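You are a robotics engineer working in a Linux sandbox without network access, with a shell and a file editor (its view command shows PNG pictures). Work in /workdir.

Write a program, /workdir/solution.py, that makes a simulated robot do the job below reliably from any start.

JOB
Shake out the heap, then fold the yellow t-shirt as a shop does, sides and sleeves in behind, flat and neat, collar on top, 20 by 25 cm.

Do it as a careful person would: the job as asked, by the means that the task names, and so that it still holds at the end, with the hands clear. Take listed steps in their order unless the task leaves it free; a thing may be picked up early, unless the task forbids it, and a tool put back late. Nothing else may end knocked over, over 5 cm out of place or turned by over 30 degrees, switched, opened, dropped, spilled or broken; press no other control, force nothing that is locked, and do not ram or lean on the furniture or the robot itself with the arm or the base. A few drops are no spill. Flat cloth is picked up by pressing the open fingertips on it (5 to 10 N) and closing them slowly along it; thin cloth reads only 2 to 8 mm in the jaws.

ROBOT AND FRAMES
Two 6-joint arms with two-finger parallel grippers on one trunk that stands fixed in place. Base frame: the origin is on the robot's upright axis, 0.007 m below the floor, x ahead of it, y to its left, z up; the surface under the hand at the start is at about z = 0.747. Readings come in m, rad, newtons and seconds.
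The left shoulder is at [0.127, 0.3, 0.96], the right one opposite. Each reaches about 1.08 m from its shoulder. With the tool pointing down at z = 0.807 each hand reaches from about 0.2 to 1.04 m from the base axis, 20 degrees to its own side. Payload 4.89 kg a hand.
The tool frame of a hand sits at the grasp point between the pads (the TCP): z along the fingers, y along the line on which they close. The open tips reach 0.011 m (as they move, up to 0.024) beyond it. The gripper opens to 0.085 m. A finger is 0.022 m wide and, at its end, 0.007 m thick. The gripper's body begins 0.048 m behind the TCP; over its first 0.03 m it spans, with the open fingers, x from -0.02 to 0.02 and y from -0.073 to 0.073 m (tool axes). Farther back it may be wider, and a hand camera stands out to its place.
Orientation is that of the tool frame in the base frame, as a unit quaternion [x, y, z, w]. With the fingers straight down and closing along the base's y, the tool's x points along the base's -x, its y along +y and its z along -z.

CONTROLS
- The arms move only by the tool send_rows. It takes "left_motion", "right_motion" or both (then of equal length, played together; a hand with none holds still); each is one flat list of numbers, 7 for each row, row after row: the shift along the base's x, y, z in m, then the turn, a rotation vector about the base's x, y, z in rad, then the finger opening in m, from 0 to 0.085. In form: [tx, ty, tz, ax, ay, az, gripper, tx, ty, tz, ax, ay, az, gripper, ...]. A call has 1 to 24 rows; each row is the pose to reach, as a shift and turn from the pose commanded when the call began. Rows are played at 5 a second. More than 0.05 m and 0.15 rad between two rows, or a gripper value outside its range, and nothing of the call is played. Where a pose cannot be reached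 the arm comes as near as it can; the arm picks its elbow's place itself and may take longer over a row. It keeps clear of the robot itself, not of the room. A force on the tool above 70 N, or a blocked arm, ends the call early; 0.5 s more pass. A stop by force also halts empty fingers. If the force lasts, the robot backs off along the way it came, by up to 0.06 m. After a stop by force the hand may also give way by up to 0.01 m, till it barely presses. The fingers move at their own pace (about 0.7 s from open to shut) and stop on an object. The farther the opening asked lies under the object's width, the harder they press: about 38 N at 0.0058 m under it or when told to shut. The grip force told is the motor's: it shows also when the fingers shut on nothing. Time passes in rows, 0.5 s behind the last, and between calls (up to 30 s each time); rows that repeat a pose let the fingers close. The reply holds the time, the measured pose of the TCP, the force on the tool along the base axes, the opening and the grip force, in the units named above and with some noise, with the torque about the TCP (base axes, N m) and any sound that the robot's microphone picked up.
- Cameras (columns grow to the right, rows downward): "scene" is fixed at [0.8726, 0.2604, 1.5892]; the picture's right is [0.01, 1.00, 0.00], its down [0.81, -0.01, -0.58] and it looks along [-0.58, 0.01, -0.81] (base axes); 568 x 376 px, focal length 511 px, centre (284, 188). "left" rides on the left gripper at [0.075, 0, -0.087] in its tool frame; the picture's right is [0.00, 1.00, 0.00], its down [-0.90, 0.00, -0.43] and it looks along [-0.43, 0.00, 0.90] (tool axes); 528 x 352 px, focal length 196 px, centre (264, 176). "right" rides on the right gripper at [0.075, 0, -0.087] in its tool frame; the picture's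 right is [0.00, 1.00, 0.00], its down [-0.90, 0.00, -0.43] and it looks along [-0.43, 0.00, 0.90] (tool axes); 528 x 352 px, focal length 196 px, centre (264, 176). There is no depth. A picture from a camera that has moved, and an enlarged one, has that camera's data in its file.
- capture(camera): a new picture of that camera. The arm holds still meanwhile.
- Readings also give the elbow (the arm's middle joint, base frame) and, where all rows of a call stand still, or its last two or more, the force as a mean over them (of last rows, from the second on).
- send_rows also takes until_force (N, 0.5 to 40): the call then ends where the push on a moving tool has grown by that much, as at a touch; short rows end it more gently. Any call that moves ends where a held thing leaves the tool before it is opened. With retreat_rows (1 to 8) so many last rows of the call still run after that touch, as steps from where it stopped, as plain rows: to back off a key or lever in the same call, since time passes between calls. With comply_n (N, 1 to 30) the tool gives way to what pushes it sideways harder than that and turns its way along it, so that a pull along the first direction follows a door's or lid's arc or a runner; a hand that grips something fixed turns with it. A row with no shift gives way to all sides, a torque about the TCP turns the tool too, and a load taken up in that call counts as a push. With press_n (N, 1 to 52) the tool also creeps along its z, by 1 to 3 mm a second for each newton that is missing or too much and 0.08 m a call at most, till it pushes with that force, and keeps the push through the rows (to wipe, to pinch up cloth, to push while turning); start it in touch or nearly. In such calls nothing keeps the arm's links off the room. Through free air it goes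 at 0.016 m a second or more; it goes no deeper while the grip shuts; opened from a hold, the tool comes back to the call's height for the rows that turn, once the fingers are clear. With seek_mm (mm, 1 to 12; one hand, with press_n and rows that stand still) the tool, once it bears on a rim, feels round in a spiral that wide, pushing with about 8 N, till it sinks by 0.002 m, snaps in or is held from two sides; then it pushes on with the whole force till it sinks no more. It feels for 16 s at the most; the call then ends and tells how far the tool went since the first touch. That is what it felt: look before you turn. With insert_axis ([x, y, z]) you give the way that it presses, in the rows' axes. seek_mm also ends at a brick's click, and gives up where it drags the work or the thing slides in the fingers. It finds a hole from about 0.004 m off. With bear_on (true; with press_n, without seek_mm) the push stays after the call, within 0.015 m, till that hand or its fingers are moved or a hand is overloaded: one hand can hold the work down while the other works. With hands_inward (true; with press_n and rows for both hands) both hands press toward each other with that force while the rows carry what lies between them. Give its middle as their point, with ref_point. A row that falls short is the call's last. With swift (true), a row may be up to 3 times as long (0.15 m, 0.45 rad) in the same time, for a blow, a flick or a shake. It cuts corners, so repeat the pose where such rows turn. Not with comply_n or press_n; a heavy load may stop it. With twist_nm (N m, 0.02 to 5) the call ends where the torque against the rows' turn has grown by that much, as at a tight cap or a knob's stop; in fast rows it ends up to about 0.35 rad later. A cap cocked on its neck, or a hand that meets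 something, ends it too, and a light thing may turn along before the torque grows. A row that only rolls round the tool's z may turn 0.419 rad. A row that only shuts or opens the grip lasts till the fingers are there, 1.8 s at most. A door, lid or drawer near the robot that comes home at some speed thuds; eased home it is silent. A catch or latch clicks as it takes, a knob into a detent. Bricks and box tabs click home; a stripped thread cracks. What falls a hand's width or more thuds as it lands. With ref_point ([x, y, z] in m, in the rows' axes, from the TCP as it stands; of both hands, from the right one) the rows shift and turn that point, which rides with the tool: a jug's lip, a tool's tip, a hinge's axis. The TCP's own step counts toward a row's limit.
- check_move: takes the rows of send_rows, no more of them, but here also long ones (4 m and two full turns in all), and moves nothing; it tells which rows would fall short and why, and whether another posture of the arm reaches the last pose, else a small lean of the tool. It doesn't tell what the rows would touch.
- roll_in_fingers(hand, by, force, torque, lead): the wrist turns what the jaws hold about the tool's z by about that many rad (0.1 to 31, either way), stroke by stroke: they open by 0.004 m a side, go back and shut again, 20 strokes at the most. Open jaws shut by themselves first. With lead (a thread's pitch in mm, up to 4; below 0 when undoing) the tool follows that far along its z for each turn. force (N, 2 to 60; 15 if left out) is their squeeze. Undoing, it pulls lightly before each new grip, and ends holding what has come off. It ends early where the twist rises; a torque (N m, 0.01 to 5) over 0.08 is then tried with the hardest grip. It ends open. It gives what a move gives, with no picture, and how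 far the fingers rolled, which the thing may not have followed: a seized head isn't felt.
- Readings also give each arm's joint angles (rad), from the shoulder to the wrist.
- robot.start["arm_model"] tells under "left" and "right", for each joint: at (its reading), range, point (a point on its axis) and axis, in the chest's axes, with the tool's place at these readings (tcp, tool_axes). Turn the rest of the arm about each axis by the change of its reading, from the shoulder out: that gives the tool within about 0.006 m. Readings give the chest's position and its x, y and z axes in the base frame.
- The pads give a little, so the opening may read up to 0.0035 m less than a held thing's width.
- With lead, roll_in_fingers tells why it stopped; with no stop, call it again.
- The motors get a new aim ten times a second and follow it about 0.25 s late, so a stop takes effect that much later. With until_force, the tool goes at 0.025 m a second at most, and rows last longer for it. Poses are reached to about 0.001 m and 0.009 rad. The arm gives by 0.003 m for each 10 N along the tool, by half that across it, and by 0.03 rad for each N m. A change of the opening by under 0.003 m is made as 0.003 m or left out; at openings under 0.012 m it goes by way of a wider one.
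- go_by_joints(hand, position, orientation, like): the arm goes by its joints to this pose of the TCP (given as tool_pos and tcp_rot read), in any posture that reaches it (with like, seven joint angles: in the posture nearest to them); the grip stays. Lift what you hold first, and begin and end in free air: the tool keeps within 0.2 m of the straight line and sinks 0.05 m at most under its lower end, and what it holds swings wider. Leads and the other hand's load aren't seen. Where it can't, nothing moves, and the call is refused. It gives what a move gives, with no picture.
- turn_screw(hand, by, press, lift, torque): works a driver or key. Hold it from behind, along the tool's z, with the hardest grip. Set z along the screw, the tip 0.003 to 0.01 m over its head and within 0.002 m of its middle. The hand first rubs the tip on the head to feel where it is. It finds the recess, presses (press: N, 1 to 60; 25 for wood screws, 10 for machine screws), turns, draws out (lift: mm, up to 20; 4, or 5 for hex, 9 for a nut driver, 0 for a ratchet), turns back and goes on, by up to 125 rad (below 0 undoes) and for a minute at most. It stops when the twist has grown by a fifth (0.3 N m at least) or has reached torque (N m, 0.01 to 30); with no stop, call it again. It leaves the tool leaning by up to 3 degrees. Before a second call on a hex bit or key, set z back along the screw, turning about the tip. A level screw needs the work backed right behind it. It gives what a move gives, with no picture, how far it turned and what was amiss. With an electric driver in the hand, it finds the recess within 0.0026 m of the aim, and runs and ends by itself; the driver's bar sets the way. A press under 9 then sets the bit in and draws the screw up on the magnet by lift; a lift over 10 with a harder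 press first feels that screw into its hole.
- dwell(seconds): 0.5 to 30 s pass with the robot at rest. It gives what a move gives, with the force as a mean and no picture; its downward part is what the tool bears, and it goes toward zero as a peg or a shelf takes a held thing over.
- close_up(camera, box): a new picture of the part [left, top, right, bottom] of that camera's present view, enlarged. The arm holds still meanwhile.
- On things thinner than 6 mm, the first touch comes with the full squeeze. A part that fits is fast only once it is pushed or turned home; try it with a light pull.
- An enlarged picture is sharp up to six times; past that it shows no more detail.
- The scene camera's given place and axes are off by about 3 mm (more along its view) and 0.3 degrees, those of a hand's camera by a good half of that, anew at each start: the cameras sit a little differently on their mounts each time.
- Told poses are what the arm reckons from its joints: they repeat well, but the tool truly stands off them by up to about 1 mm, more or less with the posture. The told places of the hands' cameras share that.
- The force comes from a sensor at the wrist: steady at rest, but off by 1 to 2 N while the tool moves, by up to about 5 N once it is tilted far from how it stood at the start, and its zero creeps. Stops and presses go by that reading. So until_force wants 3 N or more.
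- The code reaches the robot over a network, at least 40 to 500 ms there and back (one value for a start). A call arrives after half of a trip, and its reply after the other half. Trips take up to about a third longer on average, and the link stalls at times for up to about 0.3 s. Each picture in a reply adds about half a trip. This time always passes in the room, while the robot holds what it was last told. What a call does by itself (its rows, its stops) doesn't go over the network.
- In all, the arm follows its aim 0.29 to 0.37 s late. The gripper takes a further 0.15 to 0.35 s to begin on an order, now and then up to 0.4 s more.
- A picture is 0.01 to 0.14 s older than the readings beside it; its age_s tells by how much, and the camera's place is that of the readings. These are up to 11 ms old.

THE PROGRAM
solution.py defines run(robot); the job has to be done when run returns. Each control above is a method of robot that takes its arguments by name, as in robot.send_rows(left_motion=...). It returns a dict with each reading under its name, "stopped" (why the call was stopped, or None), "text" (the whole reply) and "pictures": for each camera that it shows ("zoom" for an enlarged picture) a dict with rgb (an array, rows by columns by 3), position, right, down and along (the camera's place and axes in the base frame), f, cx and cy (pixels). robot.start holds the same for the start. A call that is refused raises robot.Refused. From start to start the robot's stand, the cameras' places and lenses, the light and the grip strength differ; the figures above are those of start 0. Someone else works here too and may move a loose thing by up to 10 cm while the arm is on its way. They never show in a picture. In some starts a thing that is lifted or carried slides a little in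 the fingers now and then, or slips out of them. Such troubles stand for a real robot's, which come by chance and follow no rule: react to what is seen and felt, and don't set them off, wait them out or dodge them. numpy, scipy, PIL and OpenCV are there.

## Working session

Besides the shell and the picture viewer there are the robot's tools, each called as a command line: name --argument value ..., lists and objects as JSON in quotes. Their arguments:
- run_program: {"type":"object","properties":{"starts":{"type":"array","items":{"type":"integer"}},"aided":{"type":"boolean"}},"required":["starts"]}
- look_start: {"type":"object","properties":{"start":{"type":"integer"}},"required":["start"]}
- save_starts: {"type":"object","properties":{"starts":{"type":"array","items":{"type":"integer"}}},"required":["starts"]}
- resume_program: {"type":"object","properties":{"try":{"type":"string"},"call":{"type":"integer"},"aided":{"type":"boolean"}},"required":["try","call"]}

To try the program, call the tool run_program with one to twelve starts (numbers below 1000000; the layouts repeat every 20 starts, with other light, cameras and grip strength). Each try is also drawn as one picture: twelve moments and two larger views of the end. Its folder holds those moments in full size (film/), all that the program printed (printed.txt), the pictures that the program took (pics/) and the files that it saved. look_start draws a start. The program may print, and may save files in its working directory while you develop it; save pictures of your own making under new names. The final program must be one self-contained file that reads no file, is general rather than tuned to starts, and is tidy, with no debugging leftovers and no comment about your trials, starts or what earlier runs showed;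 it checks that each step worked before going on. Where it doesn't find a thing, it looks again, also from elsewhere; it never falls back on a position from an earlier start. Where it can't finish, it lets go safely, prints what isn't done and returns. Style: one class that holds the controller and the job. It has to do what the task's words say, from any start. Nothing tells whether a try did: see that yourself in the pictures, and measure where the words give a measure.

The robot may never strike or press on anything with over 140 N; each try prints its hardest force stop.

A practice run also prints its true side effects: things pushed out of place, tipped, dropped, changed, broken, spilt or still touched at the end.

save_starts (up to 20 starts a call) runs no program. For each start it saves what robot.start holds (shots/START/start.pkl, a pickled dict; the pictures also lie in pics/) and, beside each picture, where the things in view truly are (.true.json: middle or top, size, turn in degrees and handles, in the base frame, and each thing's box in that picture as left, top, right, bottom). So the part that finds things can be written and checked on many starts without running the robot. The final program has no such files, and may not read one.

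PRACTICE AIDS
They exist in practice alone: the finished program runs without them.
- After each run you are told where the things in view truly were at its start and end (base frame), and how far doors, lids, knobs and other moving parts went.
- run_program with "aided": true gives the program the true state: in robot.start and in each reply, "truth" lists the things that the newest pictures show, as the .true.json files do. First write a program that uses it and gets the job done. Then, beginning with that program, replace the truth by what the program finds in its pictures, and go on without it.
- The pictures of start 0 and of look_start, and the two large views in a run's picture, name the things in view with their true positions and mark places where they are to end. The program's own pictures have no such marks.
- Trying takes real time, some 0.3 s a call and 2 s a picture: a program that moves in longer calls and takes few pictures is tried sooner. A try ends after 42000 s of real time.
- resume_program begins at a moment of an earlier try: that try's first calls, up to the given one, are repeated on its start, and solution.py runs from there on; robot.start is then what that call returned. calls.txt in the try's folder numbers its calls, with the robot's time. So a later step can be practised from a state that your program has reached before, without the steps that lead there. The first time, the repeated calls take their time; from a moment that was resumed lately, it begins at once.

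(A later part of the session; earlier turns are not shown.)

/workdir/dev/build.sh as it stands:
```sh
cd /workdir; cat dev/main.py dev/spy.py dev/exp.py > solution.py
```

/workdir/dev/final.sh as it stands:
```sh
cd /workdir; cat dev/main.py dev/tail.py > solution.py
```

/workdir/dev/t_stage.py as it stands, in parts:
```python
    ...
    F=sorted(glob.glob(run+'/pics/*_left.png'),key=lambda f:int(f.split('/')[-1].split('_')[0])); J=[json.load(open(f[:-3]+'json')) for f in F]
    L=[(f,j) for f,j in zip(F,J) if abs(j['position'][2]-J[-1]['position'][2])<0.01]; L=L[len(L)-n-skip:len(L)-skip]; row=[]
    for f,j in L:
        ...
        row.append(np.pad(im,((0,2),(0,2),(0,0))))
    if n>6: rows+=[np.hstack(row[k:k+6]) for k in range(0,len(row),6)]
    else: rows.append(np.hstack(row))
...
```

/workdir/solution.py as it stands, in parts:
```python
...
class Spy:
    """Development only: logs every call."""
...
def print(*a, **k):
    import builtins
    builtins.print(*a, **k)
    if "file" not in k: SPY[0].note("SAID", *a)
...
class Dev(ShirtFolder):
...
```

```bash
cd /workdir; grep -v -E "truth|check_move|capture|close_up" runs/019_start41/log.txt | head -28 | cut -c1-260; cd dev; python3 t_skew.py '019_*'; python3 t_folds.py '013_start41,019_start41' 'z*fold2,z*fold3,z*fold4,z*fold5' 0.0011 1
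```

```text
LOOK 0.086 (0.5, 40)
PACKET 0.468 0.192 0.96
TRY fold2  room 0.024
  at {'left': [0.116, -0.069, 0.023, -1.517, 0.0, 0.0], 'right': [0.12, -0.213, 0.023, 1.625, 0.0, 0.0]}
#6 real 4 cpu 0.0 sim 101.0 send_rows {'left_motion': 13, 'right_motion': 13, 'swift': False} | l [0.397, 0.1376, 0.8999] F[0.5, -0.1, 0.4] o0.0335 g0.1 | r [0.4112, -0.0062, 0.8993] F[0.1, -0.2, -0.1] o0.0339 g0.1
drift left [-0.002, 0.002] 0.015
drift right [-0.002, -0.002] 0.016
#9 real 11 cpu 0.0 sim 102.8 send_rows {'left_motion': 3, 'right_motion': 3, 'swift': False} | l [0.3944, 0.1389, 0.7698] F[0.7, 0.6, 2.6] o0.0335 g0.7 | r [0.4102, -0.008, 0.7696] F[0.3, -0.5, 2.5] o0.0339 g0.0
#10 real 67 cpu 0.0 sim 106.1 send_rows {'left_motion': 6, 'right_motion': 6, 'press_n': 7.0} | l [0.4105, 0.1415, 0.7692] F[-1.6, -0.4, 7.4] o0.002 g45.5 | r [0.4272, -0.0053, 0.7695] F[0.6, -0.6, 9.4] o0.0031 g45.9
pinched {'left': (0.0292, 0.002), 'right': (0.0295, 0.0031)}
#11 real 132 cpu 0.0 sim 109.9 send_rows {'left_motion': 15, 'right_motion': 15, 'swift': False} | l [0.8111, 0.194, 0.7916] F[-0.6, -0.1, 1.0] o0.002 g45.6 | r [0.8209, 0.0401, 0.7933] F[-0.6, -0.9, 1.3] o0.0031 g46.3
#12 real 178 cpu 0.0 sim 113.2 send_rows {'left_motion': 4, 'right_motion': 4} | l [0.8597, 0.1997, 0.8527] F[-0.3, -0.2, 0.2] o0.03 g0.1 | r [0.8706, 0.0465, 0.8529] F[-0.8, -0.5, 1.2] o0.03 g0.2
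#14 real 181 cpu 0.0 sim 116.5 send_rows {'left_motion': 7, 'right_motion': 7, 'swift': True} | l [0.5499, 0.2357, 1.2987] F[0.2, -0.1, 0.2] o0.085 g0.0 | r [0.5715, -0.0647, 1.2992] F[-0.4, -0.2, -0.3] o0.0846 g0.0
LOOK 0.042 (0.26, 49)
PACKET 0.234 0.19 0.934
TRY fold3  room 0.024
  at {'left': [0.35, -0.056, 0.023, -1.527, 0.0, 0.0], 'right': [0.357, -0.2, 0.023, 1.614, 0.0, 0.0]}
#20 real 186 cpu 0.0 sim 121.7 send_rows {'left_motion': 13, 'right_motion': 13, 'swift': False} | l [0.6285, 0.1667, 0.901] F[0.4, 0.5, 0.4] o0.0554 g0.1 | r [0.6456, 0.0248, 0.9001] F[-0.3, 0.3, -0.1] o0.055 g0.1
drift left [-0.002, 0.004] 0.016
drift right [0.0, -0.002] 0.018
#23 real 194 cpu 0.0 sim 123.5 send_rows {'left_motion': 3, 'right_motion': 3, 'swift': False} | l [0.6276, 0.1712, 0.7753] F[0.6, -0.1, 0.4] o0.0554 g0.1 | r [0.6464, 0.0218, 0.776] F[0.3, -0.3, 0.8] o0.055 g0.5
#24 real 277 cpu 0.0 sim 126.8 send_rows {'left_motion': 8, 'right_motion': 8, 'press_n': 7.0} | l [0.6551, 0.1742, 0.7716] F[-3.0, -1.9, 11.4] o0.0074 g31.3 | r [0.6737, 0.0258, 0.7721] F[-0.6, 1.0, 5.7] o0.007 g26.5
pinched {'left': (0.0316, 0.0074), 'right': (0.0321, 0.007)}
#25 real 399 cpu 0.0 sim 132.0 send_rows {'left_motion': 22, 'right_motion': 22, 'swift': False} | l [0.8164, 0.2065, 0.7745] F[-0.3, -9.1, 2.6] o0.0066 g28.6 | r [0.8319, 0.0271, 0.7786] F[-3.7, 8.0, 3.0] o0.0066 g25.4
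#26 real 454 cpu 0.0 sim 135.1 send_rows {'left_motion': 4, 'right_motion': 4} | l [0.8671, 0.2157, 0.8332] F[-0.9, 0.1, 0.0] o0.03 g0.1 | r [0.8828, 0.0299, 0.8363] F[-0.7, -1.1, 1.4] o0.0296 g0.0
#28 real 456 cpu 0.0 sim 137.4 send_rows {'left_motion': 7, 'right_motion': 7, 'swift': True} | l [0.548, 0.2347, 1.2994] F[0.9, -0.2, -0.5] o0.085 g0.0 | r [0.5706, -0.0641, 1.2997] F[0.3, 0.5, -0.6] o0.085 g0.1
LOOK 0.047 (0.28, 35)
PACKET 0.254 0.207 0.9
019_start41 table   4.2 skew  -3.7 hem   0.9 axis turn  -0.6 yaw [-1.5, 1.6] open [2.0, 3.1] moved [[418, 13], [458, -5]] ['left [-0.002, 0.002]', 'right [-0.002, -0.002]']
```

View /workdir/dev/o.png

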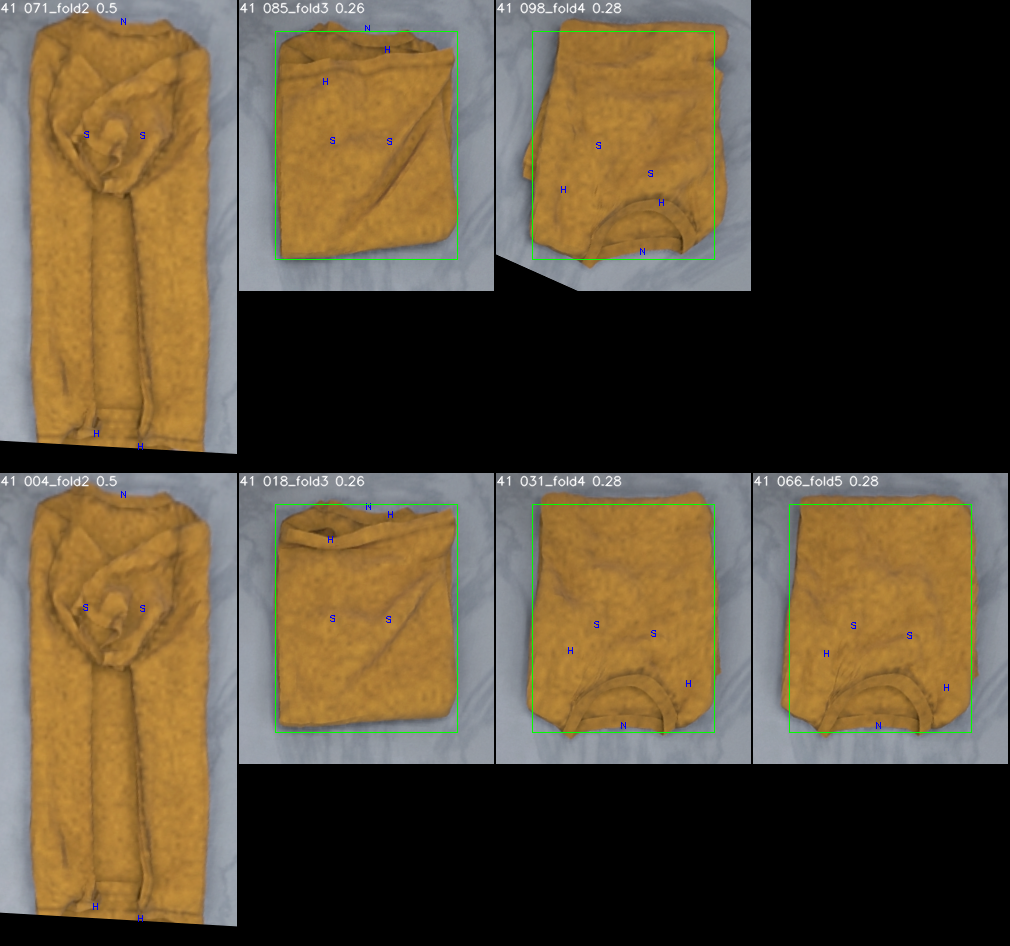

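```bash
cd /workdir/dev && python3 t_stage.py '017_start103' 24 4 0.003
```

```text
(no output)
```

View /workdir/dev/o.png

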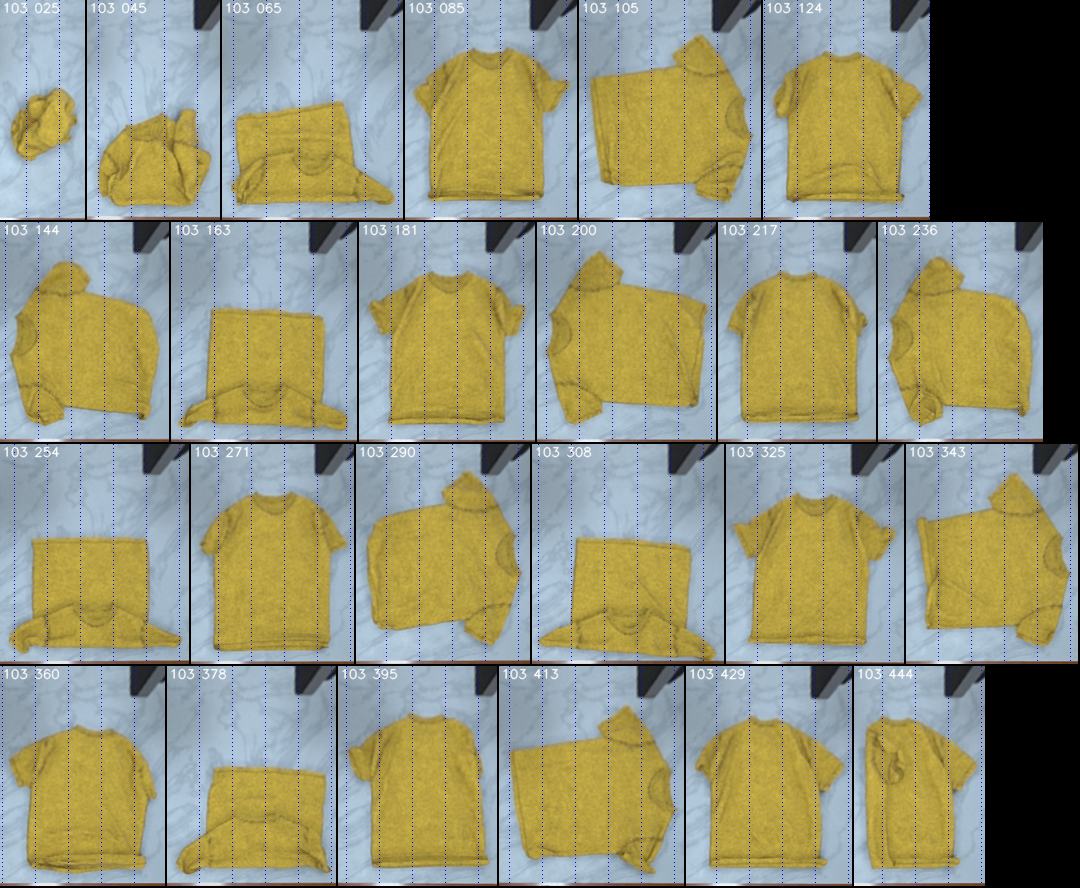

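```bash
cd /workdir && cat > dev/exp.py <<'EOF'

CAP = 900
def run(robot):
    k = Dev(Spy(robot))
    try:
        k.run()
    except TimeoutError:
        print("CAP")
EOF
sh dev/build.sh && python3 dev/mock.py 0 2 4 5 7 11 13 | grep -E "sim|Not done" ; sh dev/final.sh; cp solution.py dev/final_020.py; tail -5 solution.py
```

```text
0 sim 494.8 awake 247 calls 448 {'room': 0.024, 'stretch': 0.8, 'len': 2.156, 'turn': 4.438} []
2 sim 194.2 awake 97 calls 167 {'room': 0.024, 'stretch': 0.8, 'len': 2.058, 'turn': 3.529} []
4 sim 525.2 awake 262 calls 464 {'room': 0.024, 'stretch': 0.8, 'len': 2.11, 'turn': 4.824} []
5 sim 505.6 awake 247 calls 448 {'room': 0.024, 'stretch': 0.8, 'len': 2.124, 'turn': 4.723} []
7 sim 514.6 awake 261 calls 465 {'room': 0.024, 'stretch': 0.8, 'len': 2.153, 'turn': 4.436} []
11 sim 711.6 awake 371 calls 638 {'room': 0.024, 'stretch': 0.799, 'len': 2.156, 'turn': 4.542} []
13 sim 512.8 awake 260 calls 465 {'room': 0.024, 'stretch': 0.8, 'len': 2.162, 'turn': 4.481} []
        print("Not done: the shirt is not folded neatly." if folding else "Not done: the shirt is neither flat nor folded.")


def run(robot):
    ShirtFolder(robot).run()
```

run_program --starts '[112,113,114,115,116,117,118,119,120,121,122,124]' --aided false

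```text
start 112: the program ran to its end; ended at 181 s after 131 calls; force stops 0; side effects: none; picture: runs/020_start112/film.png
truly, at the start (base frame, m): yellow t-shirt middle [0.461, 0.102, 0.766], its own corners (two of the hem, then the upper outer ends) [[0.541, 0.096, 0.733], [0.465, 0.079, 0.732], [0.446, 0.2, 0.732], [0.519, 0.028, 0.734]], the middle of its top edge [0.37, 0.157, 0.732], 17% lying open
truly, at the end (base frame, m): yellow t-shirt middle [0.684, 0.099, 0.742], its own corners (two of the hem, then the upper outer ends) [[0.577, 0.041, 0.736], [0.583, 0.147, 0.735], [0.646, 0.073, 0.743], [0.654, 0.157, 0.741]], the middle of its top edge [0.557, 0.065, 0.733], 27% lying open
The shirt is folded to 20.2 by 24.7 cm, collar on top.

start 113: the program ran to its end; ended at 252 s after 179 calls; force stops 0; side effects: none; picture: runs/020_start113/film.png
truly, at the start (base frame, m): yellow t-shirt middle [0.558, 0.23, 0.775], its own corners (two of the hem, then the upper outer ends) [[0.524, 0.297, 0.747], [0.523, 0.201, 0.742], [0.597, 0.125, 0.742], [0.48, 0.314, 0.742]], the middle of its top edge [0.547, 0.299, 0.742], 17% lying open
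truly, at the end (base frame, m): yellow t-shirt middle [0.742, 0.138, 0.753], its own corners (two of the hem, then the upper outer ends) [[0.662, 0.061, 0.751], [0.649, 0.142, 0.749], [0.751, 0.1, 0.754], [0.682, 0.188, 0.753]], the middle of its top edge [0.625, 0.066, 0.744], 28% lying open
The shirt is folded to 20.4 by 25.7 cm, collar on top.

start 114: the program ran to its end; ended at 220 s after 130 calls; force stops 0; side effects: none; picture: runs/020_start114/film.png
truly, at the start (base frame, m): yellow t-shirt middle [0.603, -0.017, 0.766], its own corners (two of the hem, then the upper outer ends) [[0.683, -0.028, 0.732], [0.606, -0.04, 0.732], [0.594, 0.083, 0.732], [0.657, -0.094, 0.733]], the middle of its top edge [0.516, 0.044, 0.732], 17% lying open
truly, at the end (base frame, m): yellow t-shirt middle [0.742, -0.007, 0.742], its own corners (two of the hem, then the upper outer ends) [[0.648, -0.046, 0.734], [0.653, 0.054, 0.737], [0.685, -0.049, 0.746], [0.726, 0.028, 0.747]], the middle of its top edge [0.608, 0.012, 0.732], 28% lying open
The shirt is folded to 20.7 by 25.2 cm, collar on top.

start 115: the program ran to its end; ended at 332 s after 246 calls; force stops 0; side effects: none; picture: runs/020_start115/film.png
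truly, at the start (base frame, m): yellow t-shirt middle [0.504, 0.028, 0.77], its own corners (two of the hem, then the upper outer ends) [[0.584, 0.018, 0.736], [0.507, 0.005, 0.736], [0.494, 0.127, 0.736], [0.559, -0.049, 0.737]], the middle of its top edge [0.417, 0.087, 0.736], 17% lying open
truly, at the end (base frame, m): yellow t-shirt middle [0.73, 0.024, 0.747], its own corners (two of the hem, then the upper outer ends) [[0.628, -0.028, 0.74], [0.661, 0.082, 0.741], [0.712, 0.016, 0.744], [0.739, 0.006, 0.739]], the middle of its top edge [0.596, 0.042, 0.736], 29% lying open
The shirt is folded to 20.8 by 25.0 cm, collar on top.

start 116: the program ran to its end; ended at 593 s after 415 calls; force stops 0; side effects: none; picture: runs/020_start116/film.png
truly, at the start (base frame, m): yellow t-shirt middle [0.514, 0.142, 0.784], its own corners (two of the hem, then the upper outer ends) [[0.594, 0.146, 0.75], [0.521, 0.12, 0.75], [0.486, 0.238, 0.75], [0.582, 0.076, 0.751]], the middle of its top edge [0.417, 0.185, 0.75], 17% lying open; blue jeans middle [0.681, 0.763, 0.783], its own corners (two of the hem, then the upper outer ends) [[0.843, 0.836, 0.772], [0.695, 0.866, 0.775], [0.589, 0.853, 0.751], [0.653, 0.762, 0.755]], the middle of its top edge [0.594, 0.769, 0.75], 24% lying open
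truly, at the end (base frame, m): yellow t-shirt middle [0.768, 0.133, 0.761], its own corners (two of the hem, then the upper outer ends) [[0.687, 0.044, 0.75], [0.662, 0.147, 0.756], [0.757, 0.143, 0.758], [0.714, 0.164, 0.758]], the middle of its top edge [0.659, 0.068, 0.75], 27% lying open
Trouble: the shirt slipped out of a hand.
Trouble: the packet measures 21.8 by 26.2 cm and fills 91% of that.
The shirt is folded to 21.0 by 24.6 cm, collar on top.

start 117: the program ran to its end; ended at 231 s after 162 calls; force stops 0; side effects: none; picture: runs/020_start117/film.png
truly, at the start (base frame, m): yellow t-shirt middle [0.587, -0.019, 0.768], its own corners (two of the hem, then the upper outer ends) [[0.666, -0.03, 0.734], [0.589, -0.042, 0.734], [0.579, 0.081, 0.734], [0.64, -0.097, 0.735]], the middle of its top edge [0.501, 0.042, 0.734], 17% lying open
truly, at the end (base frame, m): yellow t-shirt middle [0.742, 0.016, 0.745], its own corners (two of the hem, then the upper outer ends) [[0.64, -0.02, 0.742], [0.651, 0.062, 0.746], [0.723, -0.029, 0.749], [0.731, 0.029, 0.749]], the middle of its top edge [0.61, 0.014, 0.738], 28% lying open
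The shirt is folded to 21.4 by 25.4 cm, collar on top.

start 118: the program ran to its end; ended at 231 s after 163 calls; force stops 0; side effects: none; picture: runs/020_start118/film.png
truly, at the start (base frame, m): yellow t-shirt middle [0.532, 0.042, 0.781], its own corners (two of the hem, then the upper outer ends) [[0.452, 0.052, 0.747], [0.529, 0.065, 0.747], [0.541, -0.058, 0.747], [0.477, 0.119, 0.748]], the middle of its top edge [0.619, -0.018, 0.747], 17% lying open; tin of metal polish middle [0.962, -0.401, 0.776], turned -94.0 degrees; spool of red ribbon middle [0.914, -0.498, 0.781], turned -94.0 degrees
truly, at the end (base frame, m): yellow t-shirt middle [0.742, 0.0, 0.758], its own corners (two of the hem, then the upper outer ends) [[0.617, -0.056, 0.753], [0.661, 0.073, 0.749], [0.698, -0.041, 0.759], [0.72, 0.05, 0.762]], the middle of its top edge [0.623, 0.041, 0.749], 27% lying open
The shirt is folded to 21.2 by 24.6 cm, collar on top.

start 119: the program ran to its end; ended at 414 s after 228 calls; force stops 0; side effects: none; picture: runs/020_start119/film.png
truly, at the start (base frame, m): yellow t-shirt middle [0.531, 0.173, 0.78], its own corners (two of the hem, then the upper outer ends) [[0.45, 0.169, 0.747], [0.524, 0.195, 0.747], [0.558, 0.077, 0.746], [0.463, 0.239, 0.748]], the middle of its top edge [0.627, 0.13, 0.747], 17% lying open; blue jeans middle [0.684, 0.772, 0.779], its own corners (two of the hem, then the upper outer ends) [[0.847, 0.844, 0.769], [0.699, 0.875, 0.771], [0.593, 0.862, 0.748], [0.657, 0.771, 0.752]], the middle of its top edge [0.597, 0.778, 0.747], 24% lying open
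truly, at the end (base frame, m): yellow t-shirt middle [0.779, 0.137, 0.758], its own corners (two of the hem, then the upper outer ends) [[0.685, 0.082, 0.751], [0.661, 0.144, 0.747], [0.737, 0.113, 0.762], [0.752, 0.168, 0.754]], the middle of its top edge [0.656, 0.106, 0.747], 25% lying open
The shirt is folded to 19.1 by 23.8 cm, collar on top.

start 120: the program ran to its end; ended at 1643 s after 883 calls; force stops 0; side effects: none; picture: runs/020_start120/film.png
truly, at the start (base frame, m): yellow t-shirt middle [0.533, 0.166, 0.782], its own corners (two of the hem, then the upper outer ends) [[0.452, 0.164, 0.748], [0.526, 0.188, 0.748], [0.557, 0.069, 0.748], [0.467, 0.234, 0.75]], the middle of its top edge [0.628, 0.12, 0.748], 17% lying open
truly, at the end (base frame, m): yellow t-shirt middle [0.752, 0.074, 0.76], its own corners (two of the hem, then the upper outer ends) [[0.658, 0.02, 0.748], [0.66, 0.128, 0.748], [0.741, 0.052, 0.774], [0.714, 0.105, 0.752]], the middle of its top edge [0.616, 0.073, 0.749], 27% lying open
Trouble: the packet measures 21.2 by 27.3 cm and fills 90% of that.
Trouble: the shirt does not come to lie flat.
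The shirt is folded to 20.8 by 25.2 cm, collar on top.

start 121: the program ran to its end; ended at 894 s after 586 calls; force stops 0; side effects: none; picture: runs/020_start121/film.png
truly, at the start (base frame, m): yellow t-shirt middle [0.539, 0.138, 0.776], its own corners (two of the hem, then the upper outer ends) [[0.62, 0.14, 0.742], [0.546, 0.115, 0.742], [0.515, 0.234, 0.741], [0.605, 0.07, 0.743]], the middle of its top edge [0.444, 0.183, 0.742], 17% lying open
truly, at the end (base frame, m): yellow t-shirt middle [0.768, 0.132, 0.752], its own corners (two of the hem, then the upper outer ends) [[0.668, 0.062, 0.742], [0.671, 0.165, 0.742], [0.745, 0.1, 0.753], [0.726, 0.171, 0.751]], the middle of its top edge [0.639, 0.109, 0.742], 28% lying open
Trouble: the shirt does not come to lie flat.
The shirt is folded to 20.4 by 24.8 cm, collar on top.

start 122: the program ran to its end; ended at 446 s after 299 calls; force stops 0; side effects: none; picture: runs/020_start122/film.png
truly, at the start (base frame, m): yellow t-shirt middle [0.679, -0.053, 0.774], its own corners (two of the hem, then the upper outer ends) [[0.758, -0.067, 0.741], [0.681, -0.076, 0.74], [0.674, 0.046, 0.74], [0.73, -0.133, 0.742]], the middle of its top edge [0.595, 0.011, 0.741], 17% lying open
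truly, at the end (base frame, m): yellow t-shirt middle [0.851, -0.004, 0.752], its own corners (two of the hem, then the upper outer ends) [[0.738, -0.055, 0.742], [0.753, 0.037, 0.741], [0.814, -0.057, 0.755], [0.832, 0.03, 0.756]], the middle of its top edge [0.725, -0.009, 0.742], 25% lying open
Trouble: the packet measures 21.8 by 25.4 cm and fills 88% of that.
The shirt is folded to 20.2 by 24.2 cm, collar on top.

start 124: the program ran to its end; ended at 207 s after 130 calls; force stops 0; side effects: none; picture: runs/020_start124/film.png
truly, at the start (base frame, m): yellow t-shirt middle [0.546, -0.26, 0.771], its own corners (two of the hem, then the upper outer ends) [[0.624, -0.28, 0.737], [0.546, -0.283, 0.737], [0.548, -0.16, 0.737], [0.591, -0.343, 0.738]], the middle of its top edge [0.466, -0.191, 0.737], 17% lying open
truly, at the end (base frame, m): yellow t-shirt middle [0.734, -0.177, 0.746], its own corners (two of the hem, then the upper outer ends) [[0.626, -0.234, 0.737], [0.654, -0.105, 0.746], [0.676, -0.204, 0.745], [0.718, -0.144, 0.74]], the middle of its top edge [0.602, -0.148, 0.737], 29% lying open
The shirt is folded to 20.8 by 25.0 cm, collar on top.
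```

```bash
cd /workdir/dev && python3 t_final.py '020_*' && cp o.png o2.png && python3 t_stage.py '020_start120' 42 4 0.0034
```

```text
112: 20.5 x 25.3 fill 0.89
113: 20.9 x 26.2 fill 0.89
114: 20.8 x 25.4 fill 0.89
115: 21.4 x 25.9 fill 0.90
116: 21.5 x 24.8 fill 0.87
117: 21.9 x 25.5 fill 0.86
118: 21.4 x 25.1 fill 0.86
119: 19.7 x 24.3 fill 0.91
120: 20.8 x 25.2 fill 0.87
121: 21.2 x 25.3 fill 0.90
122: 20.6 x 24.3 fill 0.89
124: 21.7 x 25.4 fill 0.89
```

View /workdir/dev/o2.png

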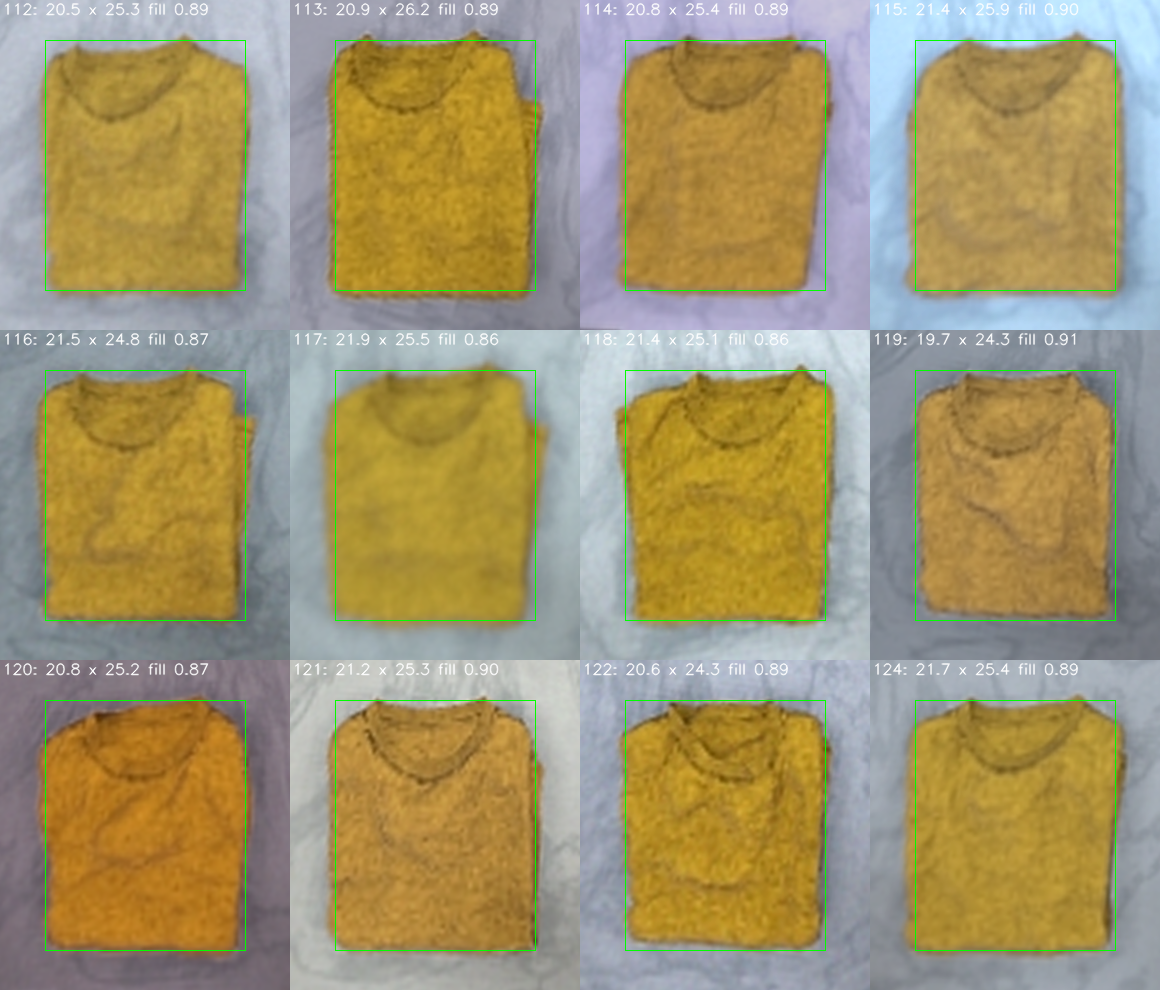

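View /workdir/dev/o.png

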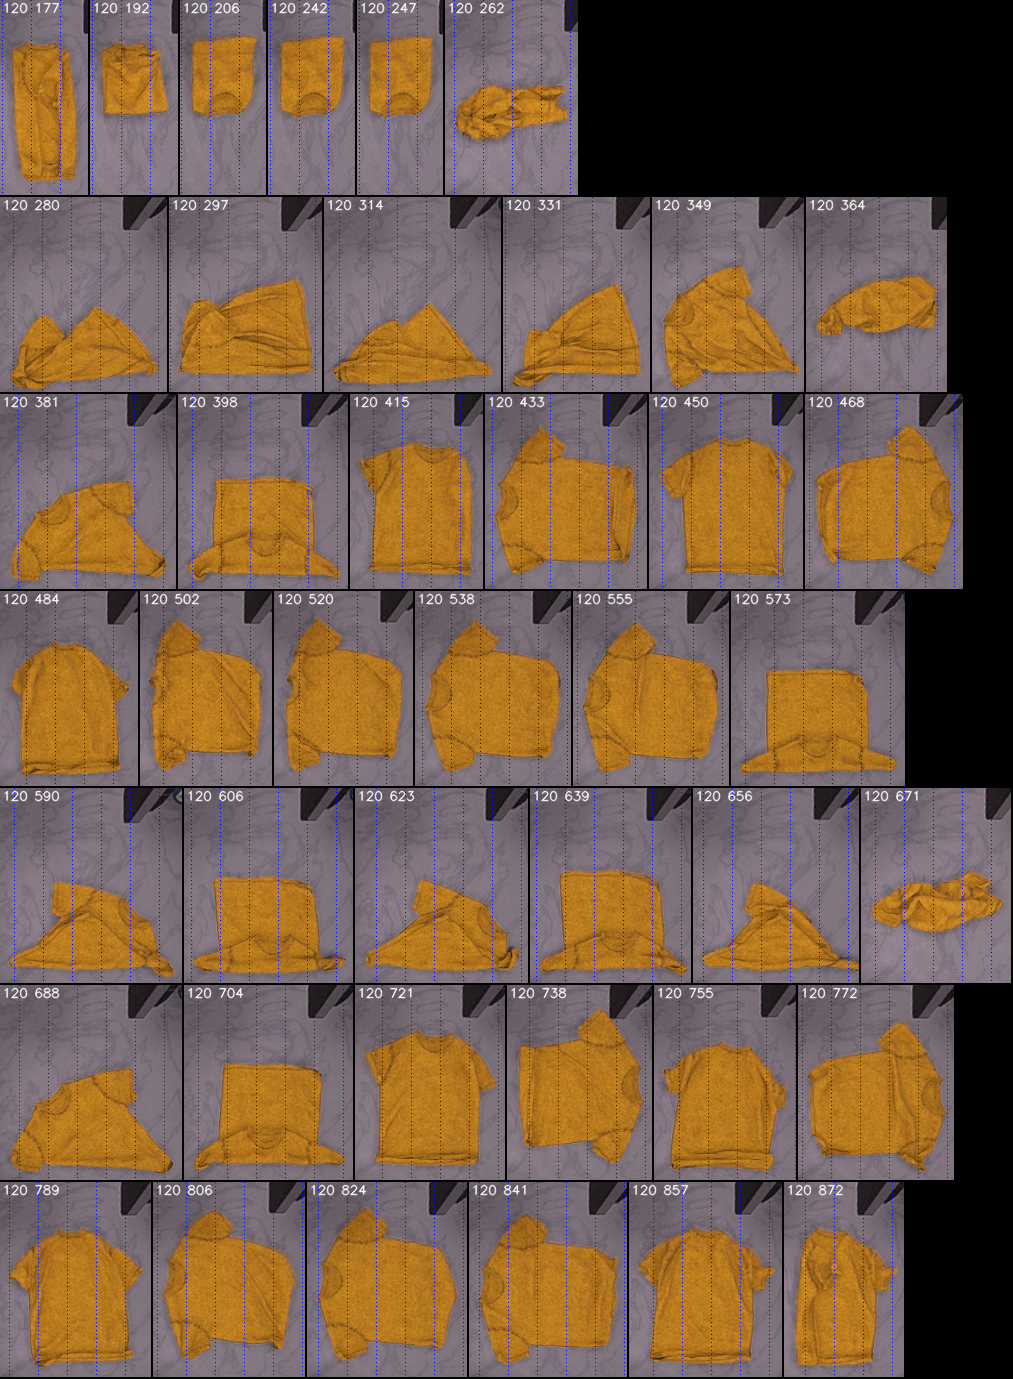

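```bash
cd /workdir/dev && sed -i 's/L=L\[len(L)-n-skip:len(L)-skip\]/L=L[max(len(L)-n-skip,0):len(L)-skip]/; s/row\[k:k+6\]) for k in range(0,len(row),6)/row[k:k+8]) for k in range(0,len(row),8)/' t_stage.py && python3 t_stage.py '020_start121,020_start116' 42 4 0.0032
```

```text
(no output)
```

View /workdir/dev/o.png

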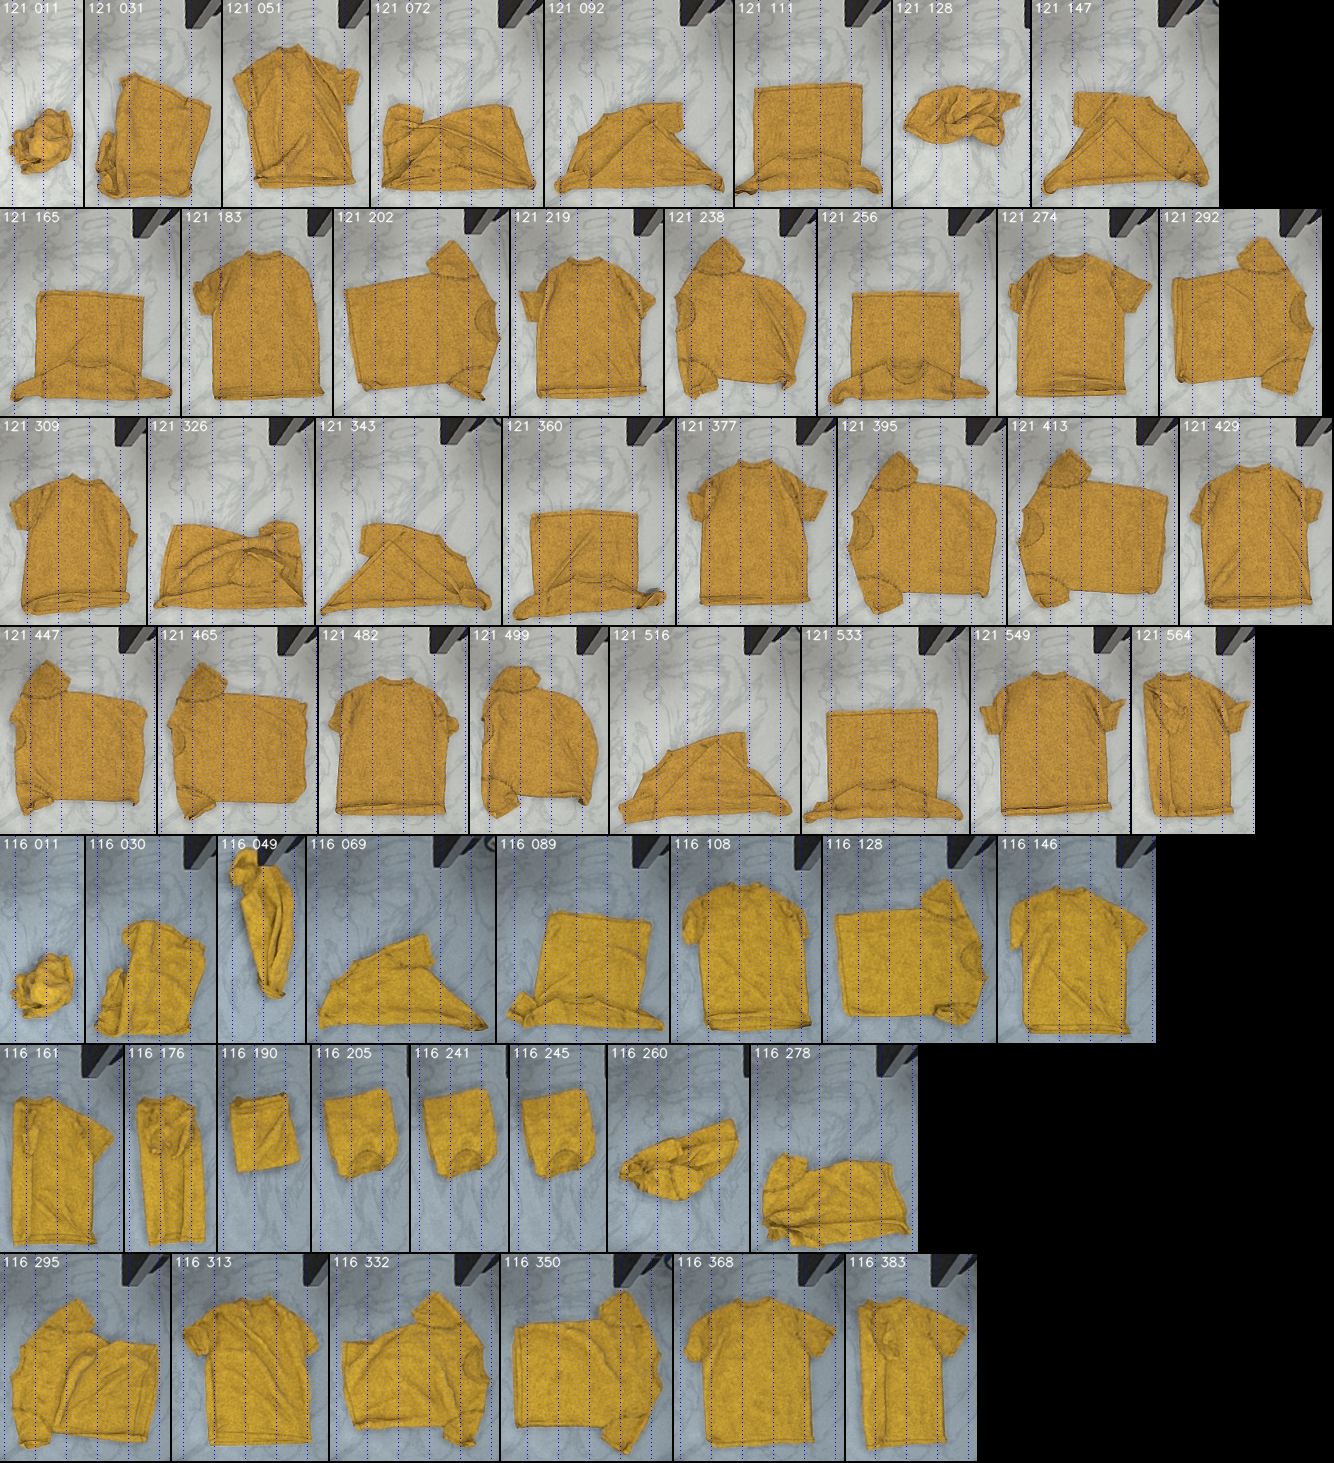

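```bash
cd /workdir && grep -l "def smooth" runs/*/solution.py | head -3; f=$(grep -l "def smooth" runs/*/solution.py | tail -1); awk '/def smooth/{f=1;print;next} f&&/    def /{exit} f' $f; grep -n "smooth" $f; ls runs/*/v*smooth*.png | wc -l; cd dev; python3 t_folds.py '014_*' 'v*foldsmooth,v*fold0' 0.003 3
```

```text
runs/012_start21/solution.py
runs/012_start23/solution.py
runs/012_start24/solution.py
    def smooth(self):
        """Draws the sleeves apart, so that the chest lies smooth."""
757:    def smooth(self):
758:        """Draws the sleeves apart, so that the chest lies smooth."""
824:        for step, level in ((self.smooth, 0.003), (self.fold_left_side, 0.008), (self.fold_right_side, 0.01),
967:        tag = plan.get("kind") or {"toss": "toss", "smooth": "foldsmooth", "fold_left_side": "fold0", "fold_right_side": "fold1", "fold_hem_up": "fold2", "turn_over": "fold3"}[next(n for n in names if n not in ("carry", "fold_side", "pinch"))]
8
```

View /workdir/dev/o.png

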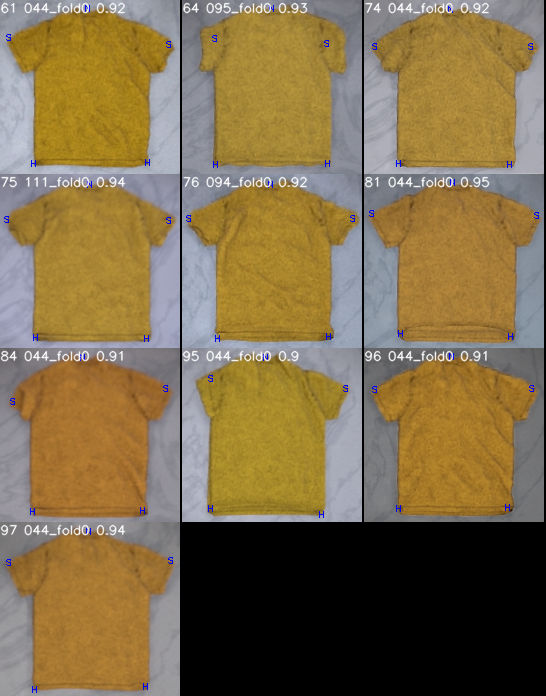

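```bash
cd /workdir && f=$(grep -l "def smooth" runs/*/solution.py | tail -1); sed -n 755,785p $f; for d in runs/012_*; do echo == $d; awk '/^TRY foldsmooth/{f=1} /^TRY fold0/{f=0} f' $d/log.txt | grep -E "until_force|pinched|MISSED|  at|BODY" | cut -c1-280; done; cd dev; python3 t_folds.py '012_*' 'v*foldsmooth,v*fold0' 0.002 2
```

```text
        return True

    def smooth(self):
        """Draws the sleeves apart, so that the chest lies smooth."""
        def course(start):
            middle = np.mean(list(start.values()), axis=0)[:2]
            return {hand: [self.shifted(hand, pose, on * unit(pose[:2] - middle), 0.012) for on in (0.015, 0.06)]
                    for hand, pose in start.items()}

        self.fit()
        spots = [(self.rim(self.tips(way)[0] - 0.03 * way - 0.008 * self.axis, way) - 0.013 * way, -way)
                 for way in (perp(self.axis), -perp(self.axis))]
        plan = self.choose(self.plans(spots, course))
        if plan is None:
            return True
        if not self.pinch(plan, 0.034, 0.002):
            return False
        ways = course(self.poses())
        self.move({hand: way[:1] for hand, way in ways.items()})
        self.move({hand: way[1:] for hand, way in ways.items()}, until_force=3.0)
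        self.move({hand: [self.shifted(hand, pose, 0.015 * plan["closing"][hand], -0.005)] for hand, pose in self.poses().items()})
        self.release({hand: -way for hand, way in plan["closing"].items()})
        return True

    def fold_side(self, point, inward):
        sleeve, hem = self.tips(-inward)
        edges = [self.rim(xy + 0.03 * inward, -inward) for xy in (sleeve - 0.008 * self.axis, hem + 0.013 * self.axis)]
        return self.carry(edges, inward, self.arching(point, inward, 0.8, 0.7, 0.018), 0.03, 0.034, 0.002)

    def fold_left_side(self):
        lie, off = self.fit()
== runs/012_start21
== runs/012_start23
== runs/012_start24
  at {'left': [0.44, 0.297, 0.023, 0.004, 0.0, 0.0], 'right': [0.438, -0.189, 0.023, 0.004, 0.0, 0.0]}
pinched {'left': (0.0262, 0.0032), 'right': (0.0259, 0.0028)}
#52 real 1076 cpu 0.0 sim 74.2 send_rows {'left_motion': 2, 'right_motion': 2, 'swift': False, 'until_force': 3.0} | l [0.8019, 0.0964, 0.7718] F[-0.2, -1.0, -0.3] o0.0032 g27.0 | r [0.6979, -0.4253, 0.7721] F[0.6, 0.9, -0.4] o0.0028 g26.9
BODY 0.012 [0.087, 0.099]
== runs/012_start25
  at {'left': [0.358, 0.273, 0.023, -0.006, 0.0, 0.0], 'right': [0.414, -0.173, 0.023, -0.006, 0.0, 0.0]}
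pinched {'left': (0.0268, 0.004), 'right': (0.0261, 0.0056)}
#119 real 2804 cpu 0.0 sim 211.8 send_rows {'left_motion': 2, 'right_motion': 2, 'swift': False, 'until_force': 3.0} | l [0.7148, 0.1238, 0.7764] F[-0.8, -1.6, 0.3] o0.004 g11.4 | r [0.6927, -0.3995, 0.7754] F[-0.3, 2.9, -0.2] o0.0023 g96.4
BODY 0.015 [0.089, 0.091]
== runs/012_start26
== runs/012_start30
  at {'left': [0.45, 0.291, 0.023, 0.013, 0.0, 0.0], 'right': [0.446, -0.191, 0.023, 0.013, 0.0, 0.0]}
pinched {'left': (0.0258, 0.0027), 'right': (0.0269, 0.0027)}
#102 real 2389 cpu 0.0 sim 197.6 send_rows {'left_motion': 2, 'right_motion': 2, 'swift': False, 'until_force': 3.0} | l [0.7874, 0.1532, 0.7812] F[-0.5, -2.2, 0.4] o0.0027 g6.8 | r [0.6936, -0.3654, 0.7829] F[0.1, 1.9, 0.0] o0.0027 g44.0
BODY 0.013 [0.093, 0.094]
== runs/012_start32
  at {'left': [0.468, 0.099, 0.023, 0.044, 0.0, 0.0], 'right': [0.441, -0.291, 0.023, 0.044, 0.0, 0.0]}
pinched {'left': (0.0267, 0.0023), 'right': (0.0259, 0.0023)}
#52 real 1052 cpu 0.0 sim 70.4 send_rows {'left_motion': 2, 'right_motion': 2, 'swift': False, 'until_force': 3.0} | l [0.6827, 0.3176, 0.7694] F[-0.2, -1.7, 0.2] o0.0023 g63.0 | r [0.6301, -0.16, 0.769] F[-0.2, 1.4, 0.1] o0.0023 g23.9
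BODY 0.016 [0.062, 0.081]
== runs/012_start33
  at {'left': [0.416, 0.099, 0.023, 0.008, 0.0, 0.0], 'right': [0.422, -0.383, 0.023, 0.008, 0.0, 0.0]}
pinched {'left': (0.0258, 0.0036), 'right': (0.0264, 0.0028)}
#102 real 2168 cpu 0.0 sim 149.0 send_rows {'left_motion': 2, 'right_motion': 2, 'swift': False, 'until_force': 3.0} | l [0.6667, 0.4003, 0.7776] F[0.3, -2.0, 0.3] o0.0036 g6.9 | r [0.7707, -0.112, 0.7778] F[-1.3, 1.5, 0.7] o0.0028 g37.7
BODY 0.01 [0.081, 0.097]
== runs/012_start47
  at {'left': [0.506, 0.049, 0.023, -0.005, 0.0, 0.0], 'right': [0.468, -0.349, 0.023, -0.005, 0.0, 0.0]}
pinched {'left': (0.027, 0.0032), 'right': (0.0291, 0.0028)}
#153 real 3072 cpu 0.0 sim 228.9 send_rows {'left_motion': 2, 'right_motion': 2, 'swift': False, 'until_force': 3.0} | l [0.7415, 0.3993, 0.7851] F[0.3, -3.8, 0.4] o0.0032 g81.8 | r [0.7696, -0.0816, 0.7881] F[-0.6, 2.3, 0.4] o0.0028 g82.1
BODY 0.02 [0.049, 0.086]
== runs/012_start48
  at {'left': [0.431, 0.063, 0.023, 0.055, 0.0, 0.0], 'right': [0.491, -0.339, 0.023, 0.055, 0.0, 0.0]}
pinched {'left': (0.0262, 0.0033), 'right': (0.028, 0.0033)}
#86 real 1988 cpu 0.0 sim 162.6 send_rows {'left_motion': 2, 'right_motion': 2, 'swift': False, 'until_force': 3.0} | l [0.6987, 0.35, 0.7748] F[0.2, -3.2, -0.5] o0.0024 g77.1 | r [0.818, -0.1311, 0.7765] F[-0.4, 2.2, -0.3] o0.0033 g78.1
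BODY 0.012 [0.089, 0.053]
== runs/012_start57
  at {'left': [0.416, 0.203, 0.023, 0.032, 0.0, 0.0], 'right': [0.424, -0.269, 0.023, 0.032, 0.0, 0.0]}
pinched {'left': (0.0263, 0.0027), 'right': (0.0259, 0.0032)}
#52 real 1232 cpu 0.0 sim 90.2 send_rows {'left_motion': 1, 'right_motion': 1, 'swift': False, 'until_force': 3.0} | l [0.7766, 0.2828, 0.771] F[0.0, -2.2, 0.6] o0.0027 g32.9 | r [0.7367, -0.2581, 0.7698] F[-0.1, 2.1, 0.1] o0.0032 g14.6
BODY 0.022 [0.096, 0.092]
== runs/012_start59
```

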